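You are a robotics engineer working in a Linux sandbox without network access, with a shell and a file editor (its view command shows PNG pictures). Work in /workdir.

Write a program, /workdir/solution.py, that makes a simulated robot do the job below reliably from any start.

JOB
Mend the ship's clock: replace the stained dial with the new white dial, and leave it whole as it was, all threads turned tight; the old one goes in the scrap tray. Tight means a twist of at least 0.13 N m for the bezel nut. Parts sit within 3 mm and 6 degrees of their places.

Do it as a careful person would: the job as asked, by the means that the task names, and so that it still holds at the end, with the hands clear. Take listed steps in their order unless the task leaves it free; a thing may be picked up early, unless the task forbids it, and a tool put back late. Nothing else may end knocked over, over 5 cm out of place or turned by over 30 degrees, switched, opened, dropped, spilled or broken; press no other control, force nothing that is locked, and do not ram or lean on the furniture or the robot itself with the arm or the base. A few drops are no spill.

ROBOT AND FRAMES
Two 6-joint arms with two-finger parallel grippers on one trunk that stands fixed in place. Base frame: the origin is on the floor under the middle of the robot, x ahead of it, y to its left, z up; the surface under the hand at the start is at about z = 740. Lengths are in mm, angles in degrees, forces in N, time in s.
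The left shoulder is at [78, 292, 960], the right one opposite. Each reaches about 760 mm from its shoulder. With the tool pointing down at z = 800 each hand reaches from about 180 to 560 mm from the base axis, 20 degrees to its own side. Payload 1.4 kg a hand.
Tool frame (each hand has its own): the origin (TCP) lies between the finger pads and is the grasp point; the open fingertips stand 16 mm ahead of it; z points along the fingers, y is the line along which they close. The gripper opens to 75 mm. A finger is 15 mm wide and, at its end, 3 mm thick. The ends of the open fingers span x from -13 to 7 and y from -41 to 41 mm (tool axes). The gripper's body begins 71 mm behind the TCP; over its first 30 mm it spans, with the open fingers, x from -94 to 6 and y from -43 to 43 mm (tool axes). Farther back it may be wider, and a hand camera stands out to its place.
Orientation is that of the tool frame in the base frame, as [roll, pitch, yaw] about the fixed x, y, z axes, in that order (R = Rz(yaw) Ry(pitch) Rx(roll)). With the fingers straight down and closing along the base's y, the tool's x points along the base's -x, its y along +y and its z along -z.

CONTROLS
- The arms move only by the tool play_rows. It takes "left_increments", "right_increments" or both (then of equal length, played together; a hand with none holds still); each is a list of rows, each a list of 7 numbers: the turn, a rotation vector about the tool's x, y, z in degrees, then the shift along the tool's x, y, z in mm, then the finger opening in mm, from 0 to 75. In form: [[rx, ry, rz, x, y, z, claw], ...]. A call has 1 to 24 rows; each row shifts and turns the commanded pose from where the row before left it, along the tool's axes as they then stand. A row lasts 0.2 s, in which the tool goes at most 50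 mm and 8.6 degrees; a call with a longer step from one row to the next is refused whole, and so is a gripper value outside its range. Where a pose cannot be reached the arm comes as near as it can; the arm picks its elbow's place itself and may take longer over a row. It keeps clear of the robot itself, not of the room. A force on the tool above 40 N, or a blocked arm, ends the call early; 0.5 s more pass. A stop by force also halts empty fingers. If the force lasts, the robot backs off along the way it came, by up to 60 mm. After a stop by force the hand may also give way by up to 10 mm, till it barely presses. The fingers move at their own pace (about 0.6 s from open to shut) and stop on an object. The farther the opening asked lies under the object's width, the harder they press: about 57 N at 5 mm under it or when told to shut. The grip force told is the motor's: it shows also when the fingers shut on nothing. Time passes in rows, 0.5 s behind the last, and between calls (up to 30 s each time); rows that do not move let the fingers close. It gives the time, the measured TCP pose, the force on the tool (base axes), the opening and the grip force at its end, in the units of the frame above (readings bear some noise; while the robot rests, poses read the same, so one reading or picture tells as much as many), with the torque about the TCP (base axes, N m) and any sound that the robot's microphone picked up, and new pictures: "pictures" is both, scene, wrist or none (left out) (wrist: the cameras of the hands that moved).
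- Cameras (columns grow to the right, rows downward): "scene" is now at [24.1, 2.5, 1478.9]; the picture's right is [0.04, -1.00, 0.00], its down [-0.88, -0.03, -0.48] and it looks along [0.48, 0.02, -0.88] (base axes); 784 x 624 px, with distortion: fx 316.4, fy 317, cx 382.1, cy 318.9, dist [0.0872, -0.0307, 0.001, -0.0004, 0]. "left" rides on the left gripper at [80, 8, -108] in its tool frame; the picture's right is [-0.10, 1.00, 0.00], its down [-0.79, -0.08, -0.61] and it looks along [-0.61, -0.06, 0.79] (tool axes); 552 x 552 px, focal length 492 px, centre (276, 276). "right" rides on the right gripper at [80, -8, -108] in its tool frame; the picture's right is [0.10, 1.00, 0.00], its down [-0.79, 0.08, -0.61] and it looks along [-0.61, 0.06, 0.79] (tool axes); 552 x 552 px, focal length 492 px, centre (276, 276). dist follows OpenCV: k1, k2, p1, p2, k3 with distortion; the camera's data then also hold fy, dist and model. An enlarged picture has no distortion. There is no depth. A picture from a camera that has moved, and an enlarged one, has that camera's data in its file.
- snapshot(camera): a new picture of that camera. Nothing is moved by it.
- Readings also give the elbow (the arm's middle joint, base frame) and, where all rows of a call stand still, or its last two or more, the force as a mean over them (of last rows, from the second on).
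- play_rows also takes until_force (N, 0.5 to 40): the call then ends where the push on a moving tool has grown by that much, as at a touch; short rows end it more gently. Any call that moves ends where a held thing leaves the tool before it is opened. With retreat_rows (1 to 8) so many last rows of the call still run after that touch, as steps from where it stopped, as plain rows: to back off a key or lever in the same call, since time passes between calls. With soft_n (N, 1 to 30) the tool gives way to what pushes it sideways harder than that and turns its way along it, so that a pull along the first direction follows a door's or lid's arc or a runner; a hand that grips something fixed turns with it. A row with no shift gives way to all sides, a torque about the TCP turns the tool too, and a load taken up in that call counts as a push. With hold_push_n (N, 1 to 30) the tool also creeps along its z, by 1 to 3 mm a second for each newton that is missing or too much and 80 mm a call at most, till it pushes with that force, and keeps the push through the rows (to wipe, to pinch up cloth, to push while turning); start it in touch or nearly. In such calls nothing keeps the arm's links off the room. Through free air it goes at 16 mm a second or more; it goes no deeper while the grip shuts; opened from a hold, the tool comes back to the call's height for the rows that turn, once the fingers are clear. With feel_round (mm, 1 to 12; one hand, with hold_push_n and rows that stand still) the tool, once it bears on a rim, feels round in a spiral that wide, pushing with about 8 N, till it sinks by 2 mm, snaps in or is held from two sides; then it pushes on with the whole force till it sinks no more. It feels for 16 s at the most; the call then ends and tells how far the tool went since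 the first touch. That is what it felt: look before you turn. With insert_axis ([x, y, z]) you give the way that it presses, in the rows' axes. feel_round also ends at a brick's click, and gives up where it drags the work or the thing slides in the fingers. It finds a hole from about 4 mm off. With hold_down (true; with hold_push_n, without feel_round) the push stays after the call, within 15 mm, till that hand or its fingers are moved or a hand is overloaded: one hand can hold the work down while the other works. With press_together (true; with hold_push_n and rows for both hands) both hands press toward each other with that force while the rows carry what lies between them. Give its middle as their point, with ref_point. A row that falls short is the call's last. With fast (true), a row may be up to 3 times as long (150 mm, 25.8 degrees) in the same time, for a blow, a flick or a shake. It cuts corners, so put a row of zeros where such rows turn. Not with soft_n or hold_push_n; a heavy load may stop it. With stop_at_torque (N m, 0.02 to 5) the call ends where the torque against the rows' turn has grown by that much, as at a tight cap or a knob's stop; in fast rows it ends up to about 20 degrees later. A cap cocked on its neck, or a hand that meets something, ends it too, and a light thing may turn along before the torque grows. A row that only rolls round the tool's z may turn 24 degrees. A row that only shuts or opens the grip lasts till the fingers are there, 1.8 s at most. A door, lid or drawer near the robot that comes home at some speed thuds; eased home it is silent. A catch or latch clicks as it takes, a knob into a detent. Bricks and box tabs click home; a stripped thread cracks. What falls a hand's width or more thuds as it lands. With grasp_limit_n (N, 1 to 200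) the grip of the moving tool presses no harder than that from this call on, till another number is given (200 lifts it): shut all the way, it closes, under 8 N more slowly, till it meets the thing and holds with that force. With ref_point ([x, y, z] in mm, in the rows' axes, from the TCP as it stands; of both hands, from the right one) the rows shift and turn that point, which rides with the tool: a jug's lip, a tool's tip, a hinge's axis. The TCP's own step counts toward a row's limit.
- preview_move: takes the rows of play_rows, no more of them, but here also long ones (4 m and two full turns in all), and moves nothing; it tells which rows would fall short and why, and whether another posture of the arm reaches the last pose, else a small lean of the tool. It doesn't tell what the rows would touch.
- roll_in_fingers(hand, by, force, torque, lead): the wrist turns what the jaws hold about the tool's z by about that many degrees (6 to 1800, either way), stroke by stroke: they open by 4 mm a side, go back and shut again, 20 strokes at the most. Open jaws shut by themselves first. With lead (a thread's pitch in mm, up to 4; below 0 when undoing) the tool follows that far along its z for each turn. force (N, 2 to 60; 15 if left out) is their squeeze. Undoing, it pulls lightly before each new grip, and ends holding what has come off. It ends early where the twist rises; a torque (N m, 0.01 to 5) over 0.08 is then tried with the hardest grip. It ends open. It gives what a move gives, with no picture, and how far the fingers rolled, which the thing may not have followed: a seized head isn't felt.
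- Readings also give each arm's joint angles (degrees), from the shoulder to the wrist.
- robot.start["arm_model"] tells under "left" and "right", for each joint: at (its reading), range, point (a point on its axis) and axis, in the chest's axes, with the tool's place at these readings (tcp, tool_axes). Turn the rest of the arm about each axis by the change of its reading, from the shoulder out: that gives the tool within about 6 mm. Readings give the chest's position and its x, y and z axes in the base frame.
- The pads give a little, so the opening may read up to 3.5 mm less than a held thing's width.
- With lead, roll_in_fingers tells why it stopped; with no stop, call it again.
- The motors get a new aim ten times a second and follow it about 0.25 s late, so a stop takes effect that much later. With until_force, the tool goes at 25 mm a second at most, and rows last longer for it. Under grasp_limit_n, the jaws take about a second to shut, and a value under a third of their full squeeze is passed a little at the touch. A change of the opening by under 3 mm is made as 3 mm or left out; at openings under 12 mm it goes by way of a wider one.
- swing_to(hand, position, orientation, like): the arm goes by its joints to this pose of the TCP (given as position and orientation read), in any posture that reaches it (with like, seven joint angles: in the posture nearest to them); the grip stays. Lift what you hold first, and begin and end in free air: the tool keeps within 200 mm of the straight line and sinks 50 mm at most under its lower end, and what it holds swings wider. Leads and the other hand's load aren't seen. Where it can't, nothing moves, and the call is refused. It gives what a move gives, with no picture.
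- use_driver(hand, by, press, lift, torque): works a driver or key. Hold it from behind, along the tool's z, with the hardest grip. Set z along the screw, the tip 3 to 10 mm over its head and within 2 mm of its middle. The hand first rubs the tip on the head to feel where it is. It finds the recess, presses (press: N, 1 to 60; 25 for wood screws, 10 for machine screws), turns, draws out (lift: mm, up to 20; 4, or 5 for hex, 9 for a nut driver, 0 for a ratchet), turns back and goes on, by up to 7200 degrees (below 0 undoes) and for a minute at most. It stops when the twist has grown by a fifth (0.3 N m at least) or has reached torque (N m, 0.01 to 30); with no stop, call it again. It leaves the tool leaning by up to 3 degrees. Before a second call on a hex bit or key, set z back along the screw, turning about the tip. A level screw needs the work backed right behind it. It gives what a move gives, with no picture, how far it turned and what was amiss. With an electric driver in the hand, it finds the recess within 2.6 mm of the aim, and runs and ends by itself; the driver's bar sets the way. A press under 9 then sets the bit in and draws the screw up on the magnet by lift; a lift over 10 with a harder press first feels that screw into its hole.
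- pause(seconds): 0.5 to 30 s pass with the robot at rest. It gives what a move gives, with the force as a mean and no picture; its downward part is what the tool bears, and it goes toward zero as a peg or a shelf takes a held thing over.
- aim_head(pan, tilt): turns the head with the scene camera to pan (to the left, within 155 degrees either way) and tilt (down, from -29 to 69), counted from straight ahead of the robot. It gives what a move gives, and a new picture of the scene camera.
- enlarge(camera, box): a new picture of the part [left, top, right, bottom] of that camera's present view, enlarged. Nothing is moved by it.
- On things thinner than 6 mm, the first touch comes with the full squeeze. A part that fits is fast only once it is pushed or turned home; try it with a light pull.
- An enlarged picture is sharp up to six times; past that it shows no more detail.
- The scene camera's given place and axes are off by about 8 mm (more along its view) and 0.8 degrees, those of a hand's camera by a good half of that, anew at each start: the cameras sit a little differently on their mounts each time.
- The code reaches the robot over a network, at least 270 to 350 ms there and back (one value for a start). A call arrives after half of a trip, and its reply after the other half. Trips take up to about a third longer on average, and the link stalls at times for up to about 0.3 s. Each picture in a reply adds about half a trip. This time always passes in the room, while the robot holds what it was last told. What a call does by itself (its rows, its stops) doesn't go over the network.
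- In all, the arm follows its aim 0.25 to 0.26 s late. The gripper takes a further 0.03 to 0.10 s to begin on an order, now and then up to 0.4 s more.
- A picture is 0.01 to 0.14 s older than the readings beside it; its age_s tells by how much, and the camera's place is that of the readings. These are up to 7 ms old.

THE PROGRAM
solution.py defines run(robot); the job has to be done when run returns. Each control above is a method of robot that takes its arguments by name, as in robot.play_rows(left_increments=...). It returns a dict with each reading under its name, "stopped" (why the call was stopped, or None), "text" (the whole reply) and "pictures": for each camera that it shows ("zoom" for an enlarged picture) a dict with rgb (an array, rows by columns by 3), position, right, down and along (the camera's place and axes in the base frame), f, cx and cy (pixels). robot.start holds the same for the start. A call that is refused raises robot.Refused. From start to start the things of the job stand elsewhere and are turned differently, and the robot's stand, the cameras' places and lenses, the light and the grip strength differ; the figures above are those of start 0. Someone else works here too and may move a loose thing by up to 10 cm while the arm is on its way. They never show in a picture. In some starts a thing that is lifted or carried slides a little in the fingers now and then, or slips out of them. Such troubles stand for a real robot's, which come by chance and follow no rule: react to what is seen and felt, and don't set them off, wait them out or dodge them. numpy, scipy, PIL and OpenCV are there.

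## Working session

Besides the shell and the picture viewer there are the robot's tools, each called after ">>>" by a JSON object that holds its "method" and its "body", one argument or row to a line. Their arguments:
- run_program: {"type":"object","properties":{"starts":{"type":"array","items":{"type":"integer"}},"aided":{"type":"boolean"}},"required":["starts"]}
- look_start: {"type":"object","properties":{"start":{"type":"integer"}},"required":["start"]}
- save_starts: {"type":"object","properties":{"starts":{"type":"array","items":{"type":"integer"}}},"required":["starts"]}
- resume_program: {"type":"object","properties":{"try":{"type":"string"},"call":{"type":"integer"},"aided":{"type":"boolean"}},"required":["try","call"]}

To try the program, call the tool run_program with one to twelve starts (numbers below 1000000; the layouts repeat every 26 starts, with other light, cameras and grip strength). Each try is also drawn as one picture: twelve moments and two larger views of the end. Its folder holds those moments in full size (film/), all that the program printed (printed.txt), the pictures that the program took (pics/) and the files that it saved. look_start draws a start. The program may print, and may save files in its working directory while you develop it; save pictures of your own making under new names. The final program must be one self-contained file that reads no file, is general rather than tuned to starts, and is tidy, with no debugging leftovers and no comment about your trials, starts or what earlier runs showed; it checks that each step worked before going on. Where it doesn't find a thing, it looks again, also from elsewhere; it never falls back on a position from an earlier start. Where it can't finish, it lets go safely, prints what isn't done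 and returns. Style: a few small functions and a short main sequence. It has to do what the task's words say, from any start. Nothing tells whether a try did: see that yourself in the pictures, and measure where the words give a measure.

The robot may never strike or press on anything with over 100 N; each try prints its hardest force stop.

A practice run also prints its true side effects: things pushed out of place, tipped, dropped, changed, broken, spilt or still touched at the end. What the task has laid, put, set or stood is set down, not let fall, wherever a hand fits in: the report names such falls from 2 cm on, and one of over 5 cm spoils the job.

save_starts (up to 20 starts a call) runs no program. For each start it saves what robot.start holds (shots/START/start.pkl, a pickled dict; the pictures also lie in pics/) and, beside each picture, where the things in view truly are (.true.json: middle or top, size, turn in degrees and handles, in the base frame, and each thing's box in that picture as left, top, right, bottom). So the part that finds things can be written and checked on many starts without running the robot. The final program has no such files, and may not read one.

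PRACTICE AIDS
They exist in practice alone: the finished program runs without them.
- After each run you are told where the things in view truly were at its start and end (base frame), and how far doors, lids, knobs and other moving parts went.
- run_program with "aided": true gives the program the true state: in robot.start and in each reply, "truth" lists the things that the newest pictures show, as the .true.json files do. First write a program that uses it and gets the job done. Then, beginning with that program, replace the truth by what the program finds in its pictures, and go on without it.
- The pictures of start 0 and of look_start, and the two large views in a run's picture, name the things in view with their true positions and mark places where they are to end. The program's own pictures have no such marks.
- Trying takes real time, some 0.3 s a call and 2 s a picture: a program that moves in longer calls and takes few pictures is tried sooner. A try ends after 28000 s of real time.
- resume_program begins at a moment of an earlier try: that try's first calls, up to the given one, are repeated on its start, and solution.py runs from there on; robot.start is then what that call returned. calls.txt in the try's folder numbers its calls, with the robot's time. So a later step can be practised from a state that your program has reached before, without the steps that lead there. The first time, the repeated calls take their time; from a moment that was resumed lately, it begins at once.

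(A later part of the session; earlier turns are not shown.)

```bash
cd /workdir && cat src/d_arm.py src/e_table.py
```

```text
# ---------------------------------------------------------------- an arm

JOINTS = [0, 1, 3, 4, 5, 6]
PLAY = 0.15  # the first joint trails its motor by up to this angle
SAFE = TABLE + 140  # with the fingertips this high, they and their load clear everything
SHELF = (165, 868)  # the robot keeps its hands out of the space behind this x and under this z
BULK = np.array([(x, y, z) for y in (-46, 46) for x, z in [(7, 16), (7, -90), *np.linspace((-7, 0), (-94, -71), 15), (-7, 16)]]
                + [(90, 0, -75), (115, 0, -100)])

# Swings of the wrist's three joints, row by row. The spiral leaves them free of their friction;
# the rosette sweeps a held part to and fro over its place.
STILL = np.zeros((5, 3))
SPIRAL = [(*polar(size, 50 * k), 0.7 * size * np.sin(1.4 * k)) for k, size in enumerate([*np.linspace(1.1, 0.35, 14), 0, 0])]
ROSETTE = [(*polar(1.8 * np.sin(k * np.pi / 3), 17 * k), 0.8 * np.sin(1.4 * k)) for k in range(24)] + SPIRAL


class Arm:
    """One arm, moved in true poses: its readings are corrected by joint offsets that come from pictures."""

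    def __init__(self, robot, side):
        self.robot, self.side = robot, side
        model, chest = robot.start['arm_model'][side], frame(robot.start['chest position'])
        chest[:3, :3] = np.array(robot.start['chest axes']).T
        self.zero, self.limits = np.array(model['at'])[JOINTS], np.array(model['range'])[JOINTS]
        self.pivots = apply(chest, model['point'])[JOINTS]
        self.axes = np.array([chest[:3, :3] @ model['axis'][j] / norm(model['axis'][j]) for j in JOINTS])
        self.tool = chest @ frame(model['tcp'], Rotation.from_matrix(np.array(model['tool_axes']).T).as_rotvec(degrees=True))
        self.base = self.pivots[0, :2]
        self.offset, self.way, self.lag, self.q, self.claw = np.zeros(6), np.zeros(6), 0.0, self.zero, 75.0
        self.heard = ''
        self.note(robot.start)
        self.aim, self.rows = self.read, []
        self.lens = View(robot.start['pictures'][side])
        self.mount = inv(self.read) @ self.lens.camera

    def forward(self, q):
        return self.chain(q)[0]

    def chain(self, q, point=(0, 0, 0)):
        """The tool's pose, and how a degree of each joint shifts a point in its frame (mm) and turns it (quarter degrees)."""
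        T, axes, pivots = np.eye(4), [], []
        for axis, pivot, angle in zip(self.axes, self.pivots, q - self.zero):
            axes.append(T[:3, :3] @ axis)
            pivots.append(apply(T, pivot))
            step = frame(turn=axis * angle)
            step[:3, 3] = pivot - step[:3, :3] @ pivot
            T = T @ step
        T = T @ self.tool
        return T, np.vstack([np.radians(np.cross(axes, apply(T, point) - pivots)).T, 4 * np.array(axes).T])

    def outward(self, point):
        return bearing(point[:2] - self.base)

    def inverse(self, T, q=None):
        """The joint angles for a pose, and how far they miss it."""
        if q is None:
            q = np.array([self.outward(T[:, 3]) * self.axes[0, 2], 35, 85, 55, 90, 0])
            q[5] = wrap(heading_of(T) - heading_of(self.forward(q))) * np.sign(self.axes[5, 2])
        for _ in range(20):
            now, J = self.chain(q)
            miss = np.r_[T[:3, 3] - now[:3, 3], 4 * unframe(T @ inv(now))[3:]]
            if norm(miss) < 0.01:
                break
            step = np.linalg.solve(J.T @ J + 0.01 * np.eye(6), J.T @ miss)
            q = q + step * min(1, 15 / abs(step).max())
        return q, norm(miss)

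    def room(self, T):
        """What is left at this pose, in degrees to a joint's end or mm to the robot's shelf; below 0 it is out of reach."""
        if norm(T[:2, 3] - self.base) > 640:
            return -99
        q, miss = self.inverse(T)
        q = q - self.offset
        shelf = (apply(self.forward(q), BULK)[:, [0, 2]] - SHELF).max(1).min()
        return -miss if miss > 0.5 else min((q - self.limits[:, 0]).min(), (self.limits[:, 1] - q).min(), q[2] - 28, shelf)

    def note(self, reply):
        self.reply, self.width = reply, reply[self.side + '_width']
        self.heard += ''.join(line for line in reply['text'].splitlines() if line.startswith('heard'))
        turn = Rotation.from_euler('xyz', reply[self.side + '_orientation'], degrees=True)
        self.read = frame(reply[self.side + '_position'], turn.as_rotvec(degrees=True))
        q = self.inverse(self.read, np.array(reply[self.side + '_joint angles'])[JOINTS])[0]
        self.lag, self.q = np.clip(self.lag + self.q[0] - q[0], -PLAY, PLAY), q

    def pose(self, change=0):
        return self.forward(self.q + self.offset + [self.lag, 0, 0, 0, 0, 0] + change)

    def aimed(self):
        return self.inverse(self.aim)[0]

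    def queue(self, q1, shares, straight=True):
        """Add rows from the present aim to these joint angles, one for each share of the way."""
        q0, a, b = self.aimed(), self.aim[:3, 3], self.forward(q1)[:3, 3]
        for share in shares:
            T = self.forward(q0 + (q1 - q0) * share)
            if straight:
                T[:3, 3] = a + (b - a) * share
            step = unframe(inv(self.aim) @ T).tolist()
            self.rows.append([*step[3:], *step[:3], float(self.claw)])
            self.aim = T
        self.way = np.where(abs(q1 - q0) > 0.04, np.sign(q1 - q0), self.way)

    def toward(self, T, speed=40.0, turn=8.0, straight=True):
        """Add rows to a true pose, of at most speed mm and turn degrees each."""
        q0, q1 = self.aimed(), self.inverse(T)[0] - self.offset
        poses = [self.forward(q0 + (q1 - q0) * k / 4) for k in range(5)]
        steps = np.array([unframe(inv(a) @ b) for a, b in zip(poses, poses[1:])])
        count = int(4 * max(norm(steps[:, :3], axis=1).max() / speed, norm(steps[:, 3:], axis=1).max() / turn)) + 1
        self.queue(q1, np.arange(1, count + 1) / count, straight)

    def along(self, poses):
        """Add a row for each true pose."""
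        for T in poses:
            self.queue(self.inverse(T)[0] - self.offset, [1])

    def weave(self, swings, step=np.zeros(6)):
        """Add rows in which the joints go on by step while the wrist swings."""
        q = self.aimed()
        for share, swing in zip(np.sin(np.linspace(0, np.pi / 2, len(swings) + 1))[1:], swings):
            self.queue(q + share * step + (0, 0, 0, *swing), [1])
        self.way = np.where(abs(step) > 0.04, np.sign(step), self.way)

    def wait(self, count=1, claw=None):
        self.claw = self.claw if claw is None else claw
        self.rows += [[0, 0, 0, 0, 0, 0, float(self.claw)]] * count

    def play(self, **options):
        """Play the rows that have been added; tells whether they all ran."""
        rows, self.rows = self.rows, []
        for first in range(0, len(rows), 24):
            try:
                self.note(self.robot.play_rows(**{self.side + '_increments': rows[first:first + 24]}, **options))
            except self.robot.Refused as refusal:
                for row in reversed(rows[first:]):
                    self.aim = self.aim @ inv(frame(row[3:6], row[:3]))
                raise Trouble(refusal) from None
            if self.reply['stopped'] or 'out of reach' in self.reply['text']:
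                self.aim = self.read
                return False
        return True

    def go(self, **options):
        if not self.play(**options):
            raise Trouble(self.reply['stopped'] or 'a pose was out of reach')

    def move(self, T, speed=25.0):
        self.toward(T, speed)
        self.wait()
        self.go()

    def slide(self, height):
        """Move the aim straight up or down, slowly."""
        self.queue(self.inverse(up(height) @ self.aim)[0], [0.3, 0.7, 1, 1])
        self.go()

    def touch_down(self):
        """Sink till the fingertips stand on something; returns its height."""
        for _ in range(3):
            before = self.pose()[2, 3]
            self.slide(-6)
            if before - self.pose()[2, 3] < 3:
                break
        return apply(self.pose(), FINGER_HULLS[0])[:, 2].min()

    def aloft(self, T):
        """T raised to the safe height, and drawn in as far as the arm's reach asks."""
        T = up(max(0, SAFE - apply(T, (0, 0, TIP))[2])) @ T
        inward = flat(*polar(-8, self.outward(T[:, 3])), 0)
        return next((far for far in (np.linalg.matrix_power(inward, k) @ T for k in range(16)) if self.room(far) > 2), T)

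    def travel(self, T):
        """Up, across and down to T."""
        self.toward(self.aloft(self.forward(self.aimed() + self.offset)), 30)
        self.toward(self.aloft(T), straight=False)
        self.move(T, 30)

    def ease(self, T, point=(0, 0, TIP), swings=STILL):
        """A short, slow step that brings a point of the tool to its place at T.

        Friction would swallow the order of a big joint that turns back, so these only go on as they last went.
        A swinging wrist has no such friction, and takes over the first joint's small steps.
        """
        now, J = self.pose(), self.chain(self.q + self.offset, point)[1]
        miss = np.r_[apply(T, point) - apply(now, point), 4 * unframe(T @ inv(now))[3:]]
        weight = np.array([5, 5, 1, 0.4, 0.4, 0.6])
        way = self.way * [1, 1, 1, swings is STILL, 0, 0] * (norm(miss[:2]) < 5)
        J[:, 0] *= swings is STILL or norm(miss[:2]) > 3
        bounds = np.where(way > 0, 0, -np.inf), np.where(way < 0, 0, np.inf)
        step = lsq_linear(J * weight[:, None], miss * weight, bounds, 'bvls').x
        self.weave(swings, step / max(1, abs(step).max() / 8))
        self.go()

    def grip(self, claw, **options):
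        self.wait(2, claw)
        self.go(**options)
        return self.width

    def look(self, point=None, size=0):
        """A new picture; with a point, an enlarged one of size mm around it."""
        if point is None:
            view = View(self.robot.snapshot(camera=self.side)['pictures'][self.side])
        else:
            point, full = apply(inv(self.pose() @ self.mount), point), len(self.lens.rgb)
            side = int(np.clip(max(size, 70) * self.lens.f / point[2], full / 5, full))
            left, top = np.clip(self.lens.pixels(point) - side / 2, 0, full - side).astype(int).tolist()
            view = View(self.robot.enlarge(camera=self.side, box=[left, top, left + side, top + side])['pictures']['zoom'])
        margin = int(2 + 2 * view.f / self.lens.f)
        for sign in (-1, 1):
            for hull in FINGER_HULLS:
                view.cover(apply(inv(self.mount), (hull + [0, self.width / 2, 0]) * [1, sign, 1]), margin)
        view.cover(apply(inv(self.mount), PALM), margin)
        return view

    def find_mount(self):
        """Measure how the camera sits on the hand from the outline of the fingers."""
        view = View(self.robot.snapshot(camera=self.side)['pictures'][self.side])
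        given = inv(view.camera) @ self.read
        quality, x = locate(view, fingers(self.width), lambda x: frame(x[:3], x[3:]) @ given, [6, 6, 8, 0.4, 0.4, 0.4], 12,
                            [(0, 0, z) for z in range(-16, 17, 4)], 2)
        self.mount = inv(frame(x[:3], x[3:]) @ given)
        return quality

    def sight(self, view, shape, place, loose=(0.3, 0.2), drift=0.3, span=6, variants=((),), tries=1):
        """Fit a thing that lies level near place (give or take loose: mm, degrees), and the joint offsets with it.

        Returns the fit's quality, the thing's pose and the offsets.
        """
        def moved(x):
            return place @ flat(x[1], x[2], 0, x[0])
        quality, x = locate(view, shape, lambda x: inv(self.pose(x[3:]) @ self.mount) @ moved(x),
                            [loose[1], loose[0], loose[0]] + [drift] * 6, span, variants, tries)
        return quality, moved(x), self.offset + x[3:]

    def find(self, view, shape, guess, loose, span, turns, heights, least=0.55):
        """Fit a thing near guess, give or take loose: mm sideways, mm in height, degrees of tilt and degrees of turn."""
        def moved(x):
            return guess @ flat(*x[1:4], x[0]) @ frame(turn=(*x[4:], 0))
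        eye = inv(self.pose() @ self.mount)
        quality, x = locate(view, shape, lambda x: eye @ moved(x), np.array(loose)[[3, 0, 0, 1, 2, 2]], span,
                            [(turn, 0, 0, z) for turn in turns for z in heights], 4)
        return moved(x) if quality > least else None


# ---------------------------------------------------------------- the table, as the scene camera sees it

CELL = 2.0
PLAN = np.stack(np.meshgrid(np.arange(150, 850, CELL), np.arange(-450, 600, CELL), TABLE, indexing='ij'), -1)[:, :, 0]
WOOD, WHITE, RED = (0.8, 0.38), (0.34, -0.1), (1.65, 0.42)  # tints, counted from the mat's


def near(pose, radius):
    return norm(PLAN[..., :2] - pose[:2, 3], axis=2) < radius


def margin_of(mask):
    return CELL * cv2.distanceTransform(np.pad(mask, 1).astype(np.uint8), cv2.DIST_L2, 5)[1:-1, 1:-1]


def blobs(mask):
    """The convex hull, as a mask, of each patch of a mask; the largest first."""
    outlines = cv2.findContours(mask.astype(np.uint8), cv2.RETR_EXTERNAL, cv2.CHAIN_APPROX_SIMPLE)[0]
    for hull in sorted(map(cv2.convexHull, outlines), key=cv2.contourArea, reverse=True)[:30]:
        yield cv2.fillConvexPoly(np.zeros(mask.shape, np.uint8), hull, 1) > 0


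class Survey:
    """A plan of the table's colours."""

    def __init__(self, robot, correction):
        self.view = View(robot.enlarge(camera='scene', box=[162, 160, 622, 500])['pictures']['zoom'])
        self.eye = inv(correction @ self.view.camera)
        uv = self.view.pixels(apply(self.eye, PLAN)).astype(np.float32)
        colour = cv2.remap(self.view.colour, uv, None, cv2.INTER_LINEAR, borderMode=cv2.BORDER_REPLICATE)
        tint = colour - np.median(colour[colour[..., 1] < np.percentile(colour[..., 1], 10) + 0.15], 0)
        self.mat, wood, self.red, grey = (norm(tint[..., 1:] - shade, axis=2) < width
                                          for shade, width in (((0, 0), 0.19), (WOOD, 0.17), (RED, 0.6), (WHITE, 0.15)))
        self.white = grey & (tint[..., 0] > 0)
        self.things = cv2.morphologyEx((~self.mat & ~wood).astype(np.uint8), cv2.MORPH_OPEN, np.ones((4, 4))) > 0
        self.area = next(blobs(self.mat))
        self.brass = self.area & (tint[..., 2] > 0.2) & ~self.red & ~wood
        leaflets = [blob for blob in blobs(self.white & ~self.area) if blob.sum() * CELL ** 2 > 15000]
        self.leaflets = sum(leaflets, np.zeros_like(self.mat))
        self.slope = TABLE + 3 * (margin_of(self.leaflets) - margin_of(~self.leaflets) + 10)

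    def disc(self, mask, radius, clear):
        """The place on the table where a mask best fills a disc, and leaves a band empty from clear on."""
        off = CELL * np.hypot(*np.ogrid[-70:71, -70:71])
        inner, band = off < radius, (off > clear) & (off < clear + 15)
        score = cv2.filter2D(mask.astype(np.float32), -1, inner / inner.sum() - band / band.sum(), borderType=cv2.BORDER_CONSTANT)
        if score.max() < 0.25:
            raise Trouble('a thing is not in sight')
        return flat(*PLAN[score > 0.97 * score.max()].mean(0))

    def find(self, shape, guess, turns, span):
        """Fit a thing within span of guess; first roughly, then finely."""
        def moved(x):
            return guess @ flat(x[1], x[2], 0, x[0])
        for turns, span in ((turns, span), (range(-10, 11, 2), 15)):
            guess = moved(locate(self.view, shape, lambda x: self.eye @ moved(x), [200, 50, 50], span, [(t,) for t in turns], 3)[1])
        return guess

    def blueness(self, points):
        col, row = self.view.pixels(apply(self.eye, points)).round().astype(int).T
        return -self.view.colour[row, col, 2].mean()

    def hits_leaflet(self, points):
        cells = np.clip((points[:, :2] - PLAN[0, 0, :2]) / CELL, 0, np.array(self.mat.shape) - 1).astype(int)
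        return (self.slope[tuple(cells.T)] > points[:, 2]).any()
```

```bash
cd /workdir && cat src/f_job.py src/g_nut.py src/h_main.py
```

```text
# ---------------------------------------------------------------- the parts

PITCH, THREAD = 0.8, 5.0  # of a stud; above its thread it ends in a plain tip


class Part:
    """A loose thing. Its pose is None while it sits at home in the clock."""

    def __init__(self, name, shape, size, period, home=None, rise=0, width=0, grips=(), marks=((0, 0, 0),), slack=2.5):
        self.name, self.shape, self.size, self.home = name, shape, size, home
        self.period = period  # it looks the same when turned by this angle
        self.small = size < 45  # then a picture does not tell its distance well
        self.rise = rise  # this far over its home it meets the studs or the arbor
        self.width, self.opening = width, width + 11
        self.places = grips  # for the fingertips: x, y, z, heading
        self.marks, self.slack = np.array(marks), slack  # it is led by the first mark, and down when all are within slack
        self.out = 0.0  # a nut stands this far up its thread
        self.misses = 0
        self.pose = self.arm = self.held = None

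    def grips(self, lean):
        return [tips_at((x, y, z + lean / 12), heading, lean) for x, y, z, heading in self.places]

    def turns(self, steps):
        """The turns to try in a search, so many steps either way at the most."""
        step = max(2, 150 / self.size)
        steps = min(steps, round(self.period / 2 / step))
        return step * np.arange(-steps, steps + 1)

    def height(self, pose):
        """How far it stands over its home, at the most, in a pose counted from there."""
        return (apply(pose, self.marks) - self.marks)[:, 2].max()

    def gripped(self):
        return self.arm is not None and abs(self.arm.width - self.width) < min(3, 0.6 * self.width)


def make_parts():
    by_rim = [(*polar(46.5, a), 3.5, a + side) for a in range(0, 360, 10) if abs(a - 90) > 15 for side in (-90, 90)]
    by_wall = [(*polar(56.7, a + side * off), 26, a + side * (off + 90)) for a in POST_ANGLES for side in (-1, 1) for off in (30, 45)]
    by_hub, by_knurl = [(0, 0, 0, a) for a in (-10, 10, 170, 190)], [(0, 0, 0, a) for a in range(0, 360, 20)]
    rim, blade = [(*polar(48, a), 0) for a in range(0, 360, 90)], [(0, 0, 0), (25, 0, 0)]
    return ([Part(name, DIAL, 52, 0, up(44), 18, 3, by_rim, [(0, 0, 0), *rim], 2.3) for name in ('stained dial', 'white dial')]
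            + [Part('hour hand', HOUR, 30, 360, flat(0, 0, 47, 145), 15, 12, by_hub, blade, 4.5),
               Part('minute hand', MINUTE, 41, 360, flat(0, 0, 56, 30), 6, 12, by_hub, blade, 3.5),
               Part('bezel', BEZEL, 80, 120, up(44), 16, 6.5, by_wall, [(0, 0, 26), *rim], 3)]
            + [Part('bezel nut', NUT, 10, 0, flat(*post, 76), 5, 19, by_knurl) for post in POSTS])


LEANS = (0, 8, 16, 24, 32)


class Bench:
    """The clock, its parts and the tray, and the ways to handle them."""

    def __init__(self, robot):
        self.robot, self.arms = robot, [Arm(robot, side) for side in ('left', 'right')]
        self.parts, self.tray = make_parts(), Part('scrap tray', TRAY, 105, 90)
        self.old, self.new, self.hour, self.minute, self.bezel, *self.nuts = self.parts
        self.clock, self.table, self.berth, self.clutter = up(TABLE), None, None, None
        self.correction = np.eye(4)  # of the scene camera's place

    # ------------------------------------------------------------ knowing where things are

    def pose(self, part):
        return self.clock @ up(part.out) @ part.home if part.pose is None else part.pose

    def outline(self):
        """The clock as it now stands; loose parts close to it hide its edges."""
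        shape = CASE
        for part in self.parts:
            if part.pose is None:
                shape += part.shape.placed(up(part.out) @ part.home)
            elif norm((part.pose - self.clock)[:3, 3]) < 140:
                shape = shape.behind(part.shape.placed(inv(self.clock) @ part.pose))
        return shape

    def loose(self, but=None):
        return [part for part in (*self.parts, self.tray) if part.pose is not None and part is not but]

    def nearest(self, pose):
        return sorted(self.arms, key=lambda arm: norm(arm.base - pose[:2, 3]))

    def retire(self, but=None):
        """Take the arms out of the way."""
        for arm in self.arms:
            rest = tips_at((280, 370 * np.sign(arm.base[1]), 975), 0)
            if arm is not but and norm(arm.pose()[:3, 3] - rest[:3, 3]) > 40:
                arm.travel(rest)

    def survey(self):
        self.retire()
        self.table = Survey(self.robot, self.correction)
        return self.table

    def begin(self, pan, tilt):
        """Find the things, and fit each arm to the clock."""
        self.retire()
        self.robot.aim_head(pan=pan, tilt=tilt)
        self.correction, self.new.pose = np.eye(4), np.eye(4)
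        table = self.survey()
        clock = table.find(self.outline(), table.disc(table.brass, 80, 120), range(0, 360, 8), 45)
        blades = np.vstack([apply(hand.home, np.linspace((8, 0, 1), (28, 0, 1))) for hand in (self.hour, self.minute)])
        self.clock = max((clock @ flat(0, 0, 0, a) for a in (0, 120, 240)), key=lambda T: table.blueness(apply(T, blades)))
        for arm, loose in zip(self.nearest(clock), ((8, 2), (0.5, 0.3))):
            self.meet(arm, loose)
        self.correction = frame(self.clock[:3, 3] - clock[:3, 3])
        table = self.survey()
        self.tray.pose = table.find(TRAY, table.disc(table.red, 65, 110), range(0, 90, 10), 20)
        self.new.pose = table.find(DIAL, table.disc(table.white & ~table.leaflets, 40, 56), [0], 15)
        self.clutter = (margin_of(~table.things) < 10) & ~near(self.tray.pose, 120) & ~near(self.new.pose, 70)
        self.berth = next(self.plans(self.bezel, self.spots(self.bezel)), None)

    def meet(self, arm, loose):
        """Look at the clock from above, however far off the arm's readings are; if it is gone, find it anew."""
        place, wrist = self.clock, [(0,) * 6 + (i, j, k) for i in (-3, 0, 3) for j in (-3, 0, 3) for k in (-3, 3)]
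        for turn in (0, 0, 30, -30):
            self.retire(arm)
            arm.claw, heading = 75, arm.outward(place[:, 3]) + turn
            arm.travel(arm.aloft(tips_at((*(place[:2, 3] - polar(60, heading)), SAFE), heading, 5)))
            if arm.find_mount() > 0.8:
                quality, clock, offset = arm.sight(arm.look(), self.outline(), place, loose, 2, 45, wrist, 4)
                if quality > 0.6:
                    self.clock, arm.offset = clock, offset
                    return
            place, loose = self.survey().find(self.outline(), self.clock, range(-48, 49, 8), 130), (8, 3)
        raise Trouble('the clock is not in sight')

    def watch(self, arm):
        """Look at the clock; if the fit is poor, try whether it has slid or turned."""
        view, shape = arm.look(), self.outline()
        best = arm.sight(view, shape, self.clock)
        if best[0] < 0.8:
            variants = [(a, 0, 0, 0, sag, 0, -sag) for a in range(-24, 25, 4) for sag in (-1, 0, 1)]
            moved = arm.sight(view, shape, self.clock, (5, 5), 0.5, 20, variants, 3)
            best = moved if moved[0] > best[0] + 0.04 else best
        if best[0] < 0.52:
            raise Trouble('the clock is not in its place')
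        _, self.clock, arm.offset = best

    def view_of(self, arm, part, guess, span):
        """A picture of what lies near guess, in which other nuts are covered."""
        view = arm.look(apply(guess, part.shape.middle), 2.2 * (part.size + span))
        for nut in self.nuts:
            rim = apply(inv(arm.pose() @ arm.mount) @ self.pose(nut), NUT.edges[:, :3])
            if nut is not part and rim[:, 2].min() > 50:
                view.cover(rim, 8)
        return view

    def found(self, arm, part, view, pose, widest):
        """Take note of a fitted pose; the new dial's turn is read from its face."""
        if part is self.new:
            pose = pose @ flat(0, 0, 0, dial_turn(view, inv(arm.pose() @ arm.mount) @ pose, widest))
        part.pose = pose

    def spy(self, arm, part, span):
        """Look at a thing that lies on the table."""
        guess = flat(*part.pose[:2, 3], TABLE, yaw_of(part.pose))
        view, turns = self.view_of(arm, part, guess, span), part.turns(99 if span > 10 else 6)
        pose = arm.find(view, part.shape, guess, (span, 6, 1, 60), span, turns, (-5, 0, 5, 10) if len(turns) < 20 else (-3, 4))
        if pose is None:
            raise Trouble(f'the {part.name} is not in its place')
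        self.found(arm, part, view, pose, 180 if span > 10 else 10)

    def gauge(self, arm, part):
        """Look at a part that lies in the clock; returns its pose counted from its home, or None if it is not there."""
        home = self.clock @ part.home
        view = self.view_of(arm, part, home, 8)
        pose = arm.find(view, part.shape, home, (1, 4, 1.5, 20), 4, part.turns(6), (0, 3, 6, 9))
        if pose is None or norm(pose[:2, 3] - home[:2, 3]) > 4:
            return None
        self.found(arm, part, view, pose, 20)
        off, part.pose = inv(home) @ part.pose, None
        part.out = float(np.clip(off[2, 3], 0, THREAD)) if part in self.nuts else 0.0
        return off

    def inspect(self, part):
        """Look at how a part sits in the fingers."""
        arm = part.arm
        guess = arm.pose() @ part.held
        view = self.view_of(arm, part, guess, 8)
        loose, heights = ((2, 0.1, 1.5, 12), (0,)) if part.small else ((2, 1.5, 4, 6), (0, -3, 3))
        pose = arm.find(view, part.shape, guess, loose, 6, part.turns(6), heights, 0.45)
        if pose is None or not part.gripped():
            raise Trouble(f'the {part.name} is not in the fingers')
        self.found(arm, part, view, pose, 20)
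        part.held = inv(arm.pose()) @ part.pose

    def visit(self, part, place):
        """Look for a thing near a place, from above; tells whether it is there."""
        load = next((other for other in self.parts if other.arm), None)
        arm, last = load.arm if load else self.nearest(place)[0], part.pose
        out = arm.outward(place[:, 3])
        tool = arm.aloft(tips_at((*(place[:2, 3] - polar(40, out)), SAFE), out, 10) @ frame((0, 1.3 * load.held[1, 3] if load else 0, 0)))
        if arm.room(tool) < 1 or self.table.hits_leaflet(apply(tool, hand_points(75))):
            return False
        self.retire(arm)
        arm.claw = 0 if load else 75
        arm.travel(tool)
        part.pose = flat(*place[:3, 3], yaw_of(last))
        try:
            self.spy(arm, part, 45)
        except Trouble:
            part.pose = last
        return part.pose is not last

    def strays(self, part):
        """The places near a lost part where the scene camera sees something unknown."""
        known = sum((near(other.pose, other.size + 12) for other in self.loose(part)), self.clutter | near(self.clock, 85))
        places = [flat(*PLAN[blob].mean(0)) for blob in blobs(self.survey().things & ~known & near(part.pose, 300))]
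        yield from sorted(places, key=lambda place: norm(place[:2, 3] - part.pose[:2, 3]))[:4]

    def in_clock(self, part):
        """Look for a part at its home; tells whether it is there."""
        arm = self.nearest(self.clock)[0]
        self.meet(arm, (3, 3))
        arm.travel(arm.aloft(tips_at(apply(self.clock @ part.home, (0, 0, 0)), arm.outward(self.clock[:, 3]), 5)))
        self.watch(arm)
        return self.gauge(arm, part) is not None

    def seek(self, part):
        """Find a thing: where it last was, in the clock, where the scene camera sees something, or round about."""
        last = part.pose = self.pose(part)
        if self.in_clock(part) if norm(last[:2, 3] - self.clock[:2, 3]) < 85 else self.visit(part, last):
            return
        round_about = [frame((*polar(radius, a), 0)) @ last for radius in (80, 150) for a in range(0, 360, 4800 // radius)]
        if not any(self.visit(part, place) for places in (self.strays(part), round_about) for place in places):
            raise Trouble(f'the {part.name} is lost')

    # ------------------------------------------------------------ planning

    def obstacles(self, part):
        others = [other.shape.placed(self.pose(other)) for other in (*self.parts, self.tray) if other is not part]
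        return sum(others, CASE.placed(self.clock))

    def allows(self, arm, part, tool, spare):
        """Whether the arm can bring its hand to this pose from above, with something to spare."""
        points = apply(tool, hand_points(part.opening))
        return (not self.obstacles(part).holds(points, 1.5 + spare / 4).any() and not self.table.hits_leaflet(points)
                and min(arm.room(tool), arm.room(up(part.rise + 20) @ tool)) > spare)

    def plans(self, part, goals):
        """Arms, grips and goals (from goals(arm, grip)) that serve to take a part from where it is to there; the best first."""
        start = self.pose(part)
        for spare in (12, 3):
            for lean in LEANS:
                options = [(arm, grip) for arm in self.arms for grip in part.grips(lean)]
                for arm, grip in sorted(options, key=lambda option: strain(option[0], start @ option[1])):
                    if self.allows(arm, part, start @ grip, spare):
                        suitable = (goal for goal in goals(arm, grip) if self.allows(arm, part, goal @ grip, spare))
                        yield from ((arm, grip, goal) for goal in islice(suitable, 1))

    def destination(self, part, goals):
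        """One of the goals that suits the grip in which a part is held."""
        arm, grip = part.arm, inv(part.held)
        for spare in (12, 1):
            for goal in goals(arm, grip):
                if self.allows(arm, part, goal @ grip, spare):
                    return goal
        raise Trouble(f'there is no place for the {part.name}')

    def spots(self, part):
        """Goals on the free mat near the clock. The bezel's berth is kept free."""
        taken = [(self.clock, 82)] + [(other.pose, min(other.size, 80)) for other in self.loose(part)]
        if self.berth and self.bezel.pose is None and part is not self.bezel:
            taken.append((self.berth[2], 90))
        things = self.table.things & ~near(self.pose(part), part.size + 20 if part.pose is not None else 0)
        room = margin_of((PLAN[..., 0] > 170) & ~sum((near(*circle) for circle in taken), things))[::4, ::4] - part.size
        fits = (room > min(6, 68 - part.size)) & (margin_of(self.table.area)[::4, ::4] > 25)
        places = PLAN[::4, ::4][fits]
        costs = norm(places[:, :2] - self.clock[:2, 3], axis=1) + 12 * np.maximum(0, 30 - room[fits])

        def goals(arm, grip):
            reach, tried = norm(places[:, :2] - arm.base, axis=1), []
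            for place in places[np.argsort(costs + 5 * np.maximum(0, abs(reach - 360) - 80))]:
                if len(tried) < 8 and all(norm(place - other) > 35 for other in tried):
                    tried.append(place)
< truncated lines 278-287 >
...lose the fingers on a part. Beside a small one they first feel for the ground, which tells its height."""
        on_top = part is self.minute and part.pose is None
        grip = up(4 * on_top) @ grip
        self.retire(arm)
        arm.claw = part.opening
        arm.travel(up(part.rise + 20) @ self.pose(part) @ grip)
        for span, heights in ((25, (14,)), (5, (6, 0))):
            self.watch(arm) if part.pose is None else self.spy(arm, part, span)
            for height in heights:
                arm.ease(up(height) @ self.pose(part) @ grip)
        place = self.pose(part).copy()
        if part.small and not on_top:
            ground = arm.touch_down()
            if ground > place[2, 3] + 6:
                raise Trouble(f'the fingers do not get down beside the {part.name}')
            place[2, 3] = ground + 1.5 * (part.pose is None)
        arm.grip(0)
        part.arm, part.held = arm, inv(arm.pose()) @ place
        part.held[1, 3] = inv(grip)[1, 3]
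        if not part.gripped():
            raise Trouble(f'the fingers have missed the {part.name}')

    def lift(self, part):
        """Draw a part up, harder by degrees, but not with the clock hanging on it. A tight hour hand is rocked."""
        arm, start, height = part.arm, part.arm.pose(), 22
        for count in range(9):
            arm.toward(up(height) @ start, 5)
            arm.weave(SPIRAL if count else STILL[:1])
            arm.go()
            gained = arm.pose()[2, 3] - start[2, 3]
            if gained > part.rise + 4:
                part.pose = arm.pose() @ part.held
                return
            if gained > 4 and height - gained > 26:
                break
            if part is self.hour and gained < 4 and count > 1:
                arm.along(up(12) @ start @ frame((7, 0, TIP), (0, -angle, 0)) @ frame((-7, 0, -TIP)) for angle in (0, 3, 6, 10, 10, 5, 0))
            height = gained + 22 if gained > 4 else height + 4
        arm.move(start, 5)
        raise Trouble(f'the {part.name} does not come up')

    def release(self, part):
        """Take the pressure off, open and rise."""
        arm = part.arm
        part.pose = arm.pose() @ part.held
        arm.toward(up(-1) @ arm.pose(), 12)
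        arm.wait(2)
        arm.grip(part.opening)
        part.arm = None
        arm.move(up(20) @ arm.pose(), 8)

    def set_down(self, part, goal):
        part.arm.toward(up(12) @ goal @ inv(part.held), 8)
        part.arm.move(up(-10) @ goal @ inv(part.held), 3)
        self.release(part)

    def lay(self, part, goal):
        """Carry a part to goal and set it down there."""
        arm = part.arm
        arm.travel(up(30) @ goal @ inv(part.held))
        self.inspect(part)
        self.set_down(part, goal)
        self.spy(arm, part, 8)

    def height(self, part):
        """How far a held part stands over its home."""
        return part.height(inv(self.clock @ up(part.out) @ part.home) @ part.arm.pose() @ part.held)

    def guide(self, part, pose, swings):
        """Ease a held part to a pose, and look where it and the clock then are."""
        part.arm.ease(pose @ inv(part.held), apply(part.held, part.marks[0]), swings)
        self.inspect(part)
        self.watch(part.arm)

    def hover(self, part, goal):
        """Bring a held part just over the studs or the arbor, and line it up with goal (clock frame)."""
        part.arm.travel(self.clock @ up(part.rise + 20) @ goal @ inv(part.held))
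        self.inspect(part)
        self.watch(part.arm)
        for gap in (11, 2.5):
            self.guide(part, self.clock @ up(part.rise + gap) @ goal, SPIRAL)

    def lower(self, part, goal):
        """Let a hovering part down with a light push, so that it finds its way; tells whether it has gone home."""
        push = 0  # by so many mm the aim lies deeper than the part has come
        while push < 12 and self.height(part) > part.slack:
            before = self.height(part)
            depth = min(9, before + 3, 14 - push)
            self.guide(part, self.clock @ up(before - depth) @ goal if push < 4 else up(-depth) @ part.pose, ROSETTE)
            push = max(0, push + depth - before + self.height(part))
        return self.height(part) <= part.slack

    def press(self, part):
        """Push a clock hand on till it snaps."""
        arm = part.arm
        for _ in range(10):
            if 'snap' in arm.heard:
                return
            if arm.reply[arm.side + '_force'][2] < 32:
                arm.slide(-8)
        raise Trouble(f'the {part.name} does not snap on')

    def seat(self, part, goal):
        """Set a held part into the clock, at goal in its frame."""
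        arm = part.arm
        arm.heard = ''
        for _ in range(4):
            self.hover(part, goal)
            if self.lower(part, goal):
                break
            self.lift(part)
        else:
            raise Trouble(f'the {part.name} does not go home')
        if part in (self.hour, self.minute):
            self.press(part)
        self.release(part)
        self.watch(arm)
        off = self.gauge(arm, part)
        if off is None or (part not in self.nuts and (part.height(off) > part.slack + 0.5 or abs(yaw_of(off)) > 4)):
            raise Trouble(f'the {part.name} does not sit right')

    def carry(self, part, goals):
        """Take a part up, with a grip that suits one of the goals; after each miss with the next best."""
        plans = list(islice(self.plans(part, goals), part.misses + 1))
        if not plans:
            raise Trouble(f'no grip serves for the {part.name}')
        arm, grip, _ = plans[-1]
        part.misses += 1
        self.take(arm, part, grip)
        self.lift(part)
        self.inspect(part)
        part.misses = 0

    def let_go(self):
        """Set down what is held, and take the hands up out of the work."""
        for part in self.parts:
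            if part.gripped() and part.pose is not None:
                try:
                    if self.height(part) < part.rise + 10:
                        self.lift(part)
                    goal = self.destination(part, self.spots(part))
                    part.arm.travel(up(30) @ goal @ inv(part.held))
                    self.set_down(part, goal)
                except Trouble:
                    pass
            if part.arm:
                part.pose, part.arm = part.arm.pose() @ part.held, None
        for arm in self.arms:
            if arm.pose()[2, 3] < SAFE:
                arm.toward(arm.pose(), 12)
                arm.wait(2)
                arm.wait(3, max(arm.claw, min(75, arm.width + 11)))
                arm.toward(up(25) @ arm.pose(), 8)
                arm.play(grasp_limit_n=200)


def strain(arm, tool):
    """How awkward a pose is for an arm."""
    return abs(wrap(heading_of(tool) - arm.outward(tool[:, 3]))) + max(0, norm(tool[:2, 3] - arm.base) - 400)


def turned(place, arm, grip):
    """The poses at a place in which a grip faces more or less outward from the arm."""
    return [flat(*place[:3, 3], arm.outward(place[:, 3]) + roll - heading_of(grip)) for roll in (0, 30, -30, 60, -60, 88, -88)]


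# ---------------------------------------------------------------- the nuts

HOLD = 6.0  # the fingertips are aimed this far over the foot of a nut that they turn


class Thread:
    """A nut on its stud, and the strokes of the hand that turns it. Way 1 undoes it, way -1 does it up."""

    def __init__(self, bench, nut):
        self.bench, self.nut = bench, nut
        place, best = bench.clock @ nut.home, 30
        for lean in (0, 6, 10, 15, 20, 26):
            for arm in sorted(bench.arms, key=lambda arm: abs(norm(arm.base - place[:2, 3]) - 330)):
                run = []
                for heading in arm.outward(place[:, 3]) + np.arange(-112, 113, 4) if 228 - 3 * lean > best else ():
                    tool = tips_at(apply(place, (0, 0, HOLD)), heading, lean)
                    run = run + [heading] if bench.allows(arm, nut, tool, 2) else []
                    if 4 * len(run) - 3 * lean > best:
                        best, self.arm, self.lean, self.ends = 4 * len(run) - 3 * lean, arm, lean, (run[0], run[-1])
        if best == 30:
            raise Trouble('a nut is out of reach')
        self.span = self.ends[1] - self.ends[0]

    def tool(self, heading, height=0):
        point = apply(self.bench.clock @ self.nut.home, (0, 0, self.nut.out + HOLD + height))
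        return tips_at(point, heading, self.lean)

    def arc(self, way, step=23, height=0):
        headings = np.linspace(*self.ends[::way], int(self.span / step) + 2)[1:]
        self.arm.along(self.tool(heading, height) for heading in headings)

    def turn(self, way, step=23, height=0):
        self.arm.wait(1, 0)
        self.nut.out = float(np.clip(self.nut.out + way * PITCH * self.span / 360, 0, THREAD))
        self.arc(way, step, height)
        self.arm.wait()

    def back(self, way):
        self.arm.wait(1, self.nut.opening)
        self.arc(-way)

    def approach(self, heading):
        bench, arm = self.bench, self.arm
        bench.retire(arm)
        arm.claw = self.nut.opening
        arm.travel(self.tool(heading, 28))
        for heights in ((14,), (6, 0)):
            bench.watch(arm)
            for height in heights:
                arm.ease(self.tool(heading, height))

    def comes_off(self, heading):
        """Pull lightly at the gripped nut."""
        arm = self.arm
        arm.go(fast=True)
        before = arm.pose()
        arm.along(self.tool(heading, height) for height in (5, 10, 13, 13))
        arm.go()
        if arm.pose()[2, 3] - before[2, 3] > 4:
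            self.nut.arm, self.nut.held = arm, inv(before) @ self.bench.pose(self.nut)
            return True
        arm.along([self.tool(heading)])
        return False

    def undo(self):
        arm = self.arm
        self.approach(self.ends[0])
        for count in range(int(360 * 12 / self.span)):
            self.turn(1)
            if self.nut.out == THREAD and self.comes_off(self.ends[1]):
                return
            self.back(1)
            arm.go(fast=True)
            if count % 4 == 0:
                self.bench.watch(arm)
        raise Trouble('a nut does not come off')

    def do_up(self):
        arm, nut = self.arm, self.nut
        self.approach(self.ends[1])
        for count in range(int(360 * 12 / self.span)):
            self.turn(-1, height=-4 if nut.out > THREAD - 1 else 0)
            self.back(-1)
            if not arm.play(fast=True, grasp_limit_n=30, stop_at_torque=0.14) and self.tighten():
                return self.verify()
            if count % 4 == 0:
                self.bench.watch(arm)
        raise Trouble('a nut does not come tight')

    def rewind(self):
        """Open, and turn back from wherever a stroke has stopped."""
        arm, (last, first) = self.arm, self.ends
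        arm.wait(1, self.nut.opening)
        here = last + (heading_of(arm.pose()) - last + 20) % 360 - 20
        arm.along(self.tool(heading) for heading in np.linspace(here, first, 11))
        arm.go(fast=True, grasp_limit_n=200)

    def tighten(self):
        """Take a fresh grip and turn slowly; tells whether the nut has come tight."""
        arm, (last, first) = self.arm, self.ends
        self.rewind()
        arm.grip(0)
        arm.along(self.tool(heading) for heading in np.arange(first, max(last, first - 110), -5))
        tight = not arm.play(stop_at_torque=0.25) and 'torque' in arm.reply['stopped']
        self.rewind()
        return tight

    def verify(self):
        """See that the tight nut is down on the bezel."""
        bench, arm, nut = self.bench, self.arm, self.nut
        arm.move(up(25) @ arm.pose(), 8)
        nut.out = 0.0
        bench.watch(arm)
        if bench.gauge(arm, nut) is None or nut.out > 2:
            raise Trouble('a nut is not down on the bezel')
        nut.out = 0.0


# ---------------------------------------------------------------- the steps of the job

def put_aside(bench, part):
    bench.carry(part, bench.spots(part))
    bench.lay(part, bench.destination(part, bench.spots(part)))


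def unscrew(bench, nut):
    if nut.pose is None:
        Thread(bench, nut).undo()
        bench.lift(nut)
        bench.inspect(nut)
        bench.lay(nut, bench.destination(nut, bench.spots(nut)))


def take_off(bench, part):
    if part.pose is None:
        put_aside(bench, part)


def scrap(bench, dial):
    def goals(arm, grip):
        return turned(up(4) @ bench.tray.pose, arm, grip)
    fetch(bench, dial, goals)
    bench.seek(bench.tray)
    bench.lay(dial, bench.destination(dial, goals))
    bench.seek(bench.tray)
    if abs((inv(bench.tray.pose) @ dial.pose)[:2, 3]).max() > 24:
        raise Trouble('the stained dial is not in the tray')


def fetch(bench, part, goals):
    """Take a part up for one of the goals; if no grip serves, by way of another place on the mat."""
    if not any(bench.plans(part, goals)):
        put_aside(bench, part)
    bench.carry(part, goals)


def install(bench, part):
    if part is bench.new and part.pose is not None:
        bench.seek(part)
    fetch(bench, part, lambda arm, grip: [bench.clock @ part.home])
    bench.seat(part, part.home)


def screw_on(bench, nut):
    def goals(arm, grip):
        return turned(bench.clock @ up(THREAD) @ nut.home, arm, grip)
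    if nut.pose is not None:
        nut.out = THREAD
        fetch(bench, nut, goals)
        bench.seat(nut, inv(bench.clock) @ bench.destination(nut, goals))
    Thread(bench, nut).do_up()


def attempt(bench, step, part):
    """Do a step. After a mishap, set down what is held, find the part and try again."""
    for count in range(6):
        try:
            if count:
                bench.let_go()
                bench.seek(part)
            return step(bench, part)
        except (Trouble, bench.robot.Refused) as trouble:
            print(f'{step.__name__}: {trouble}')
    raise Trouble(f'{step.__name__} has failed for the {part.name}')


def look_round(bench):
    for pan, tilt in ((0, 55), (8, 58), (-8, 52)):
        try:
            return bench.begin(pan, tilt)
        except Trouble as trouble:
            print(f'look_round: {trouble}')
    raise Trouble('the things of the job were not found')


def job(bench):
    return ([(unscrew, nut) for nut in bench.nuts] + [(take_off, part) for part in (bench.bezel, bench.minute, bench.hour)]
            + [(scrap, bench.old)] + [(install, part) for part in (bench.new, bench.hour, bench.minute, bench.bezel)]
            + [(screw_on, nut) for nut in bench.nuts])


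def run(robot):
    bench = Bench(robot)
    steps = job(bench)
    try:
        look_round(bench)
        while steps:
            attempt(bench, *steps[0])
            del steps[0]
        print('The clock is mended.')
    except Trouble as trouble:
        print(f'{trouble}. Not done:', ', '.join(f'{step.__name__} ({part.name})' for step, part in steps))
        bench.let_go()
    bench.retire()
```

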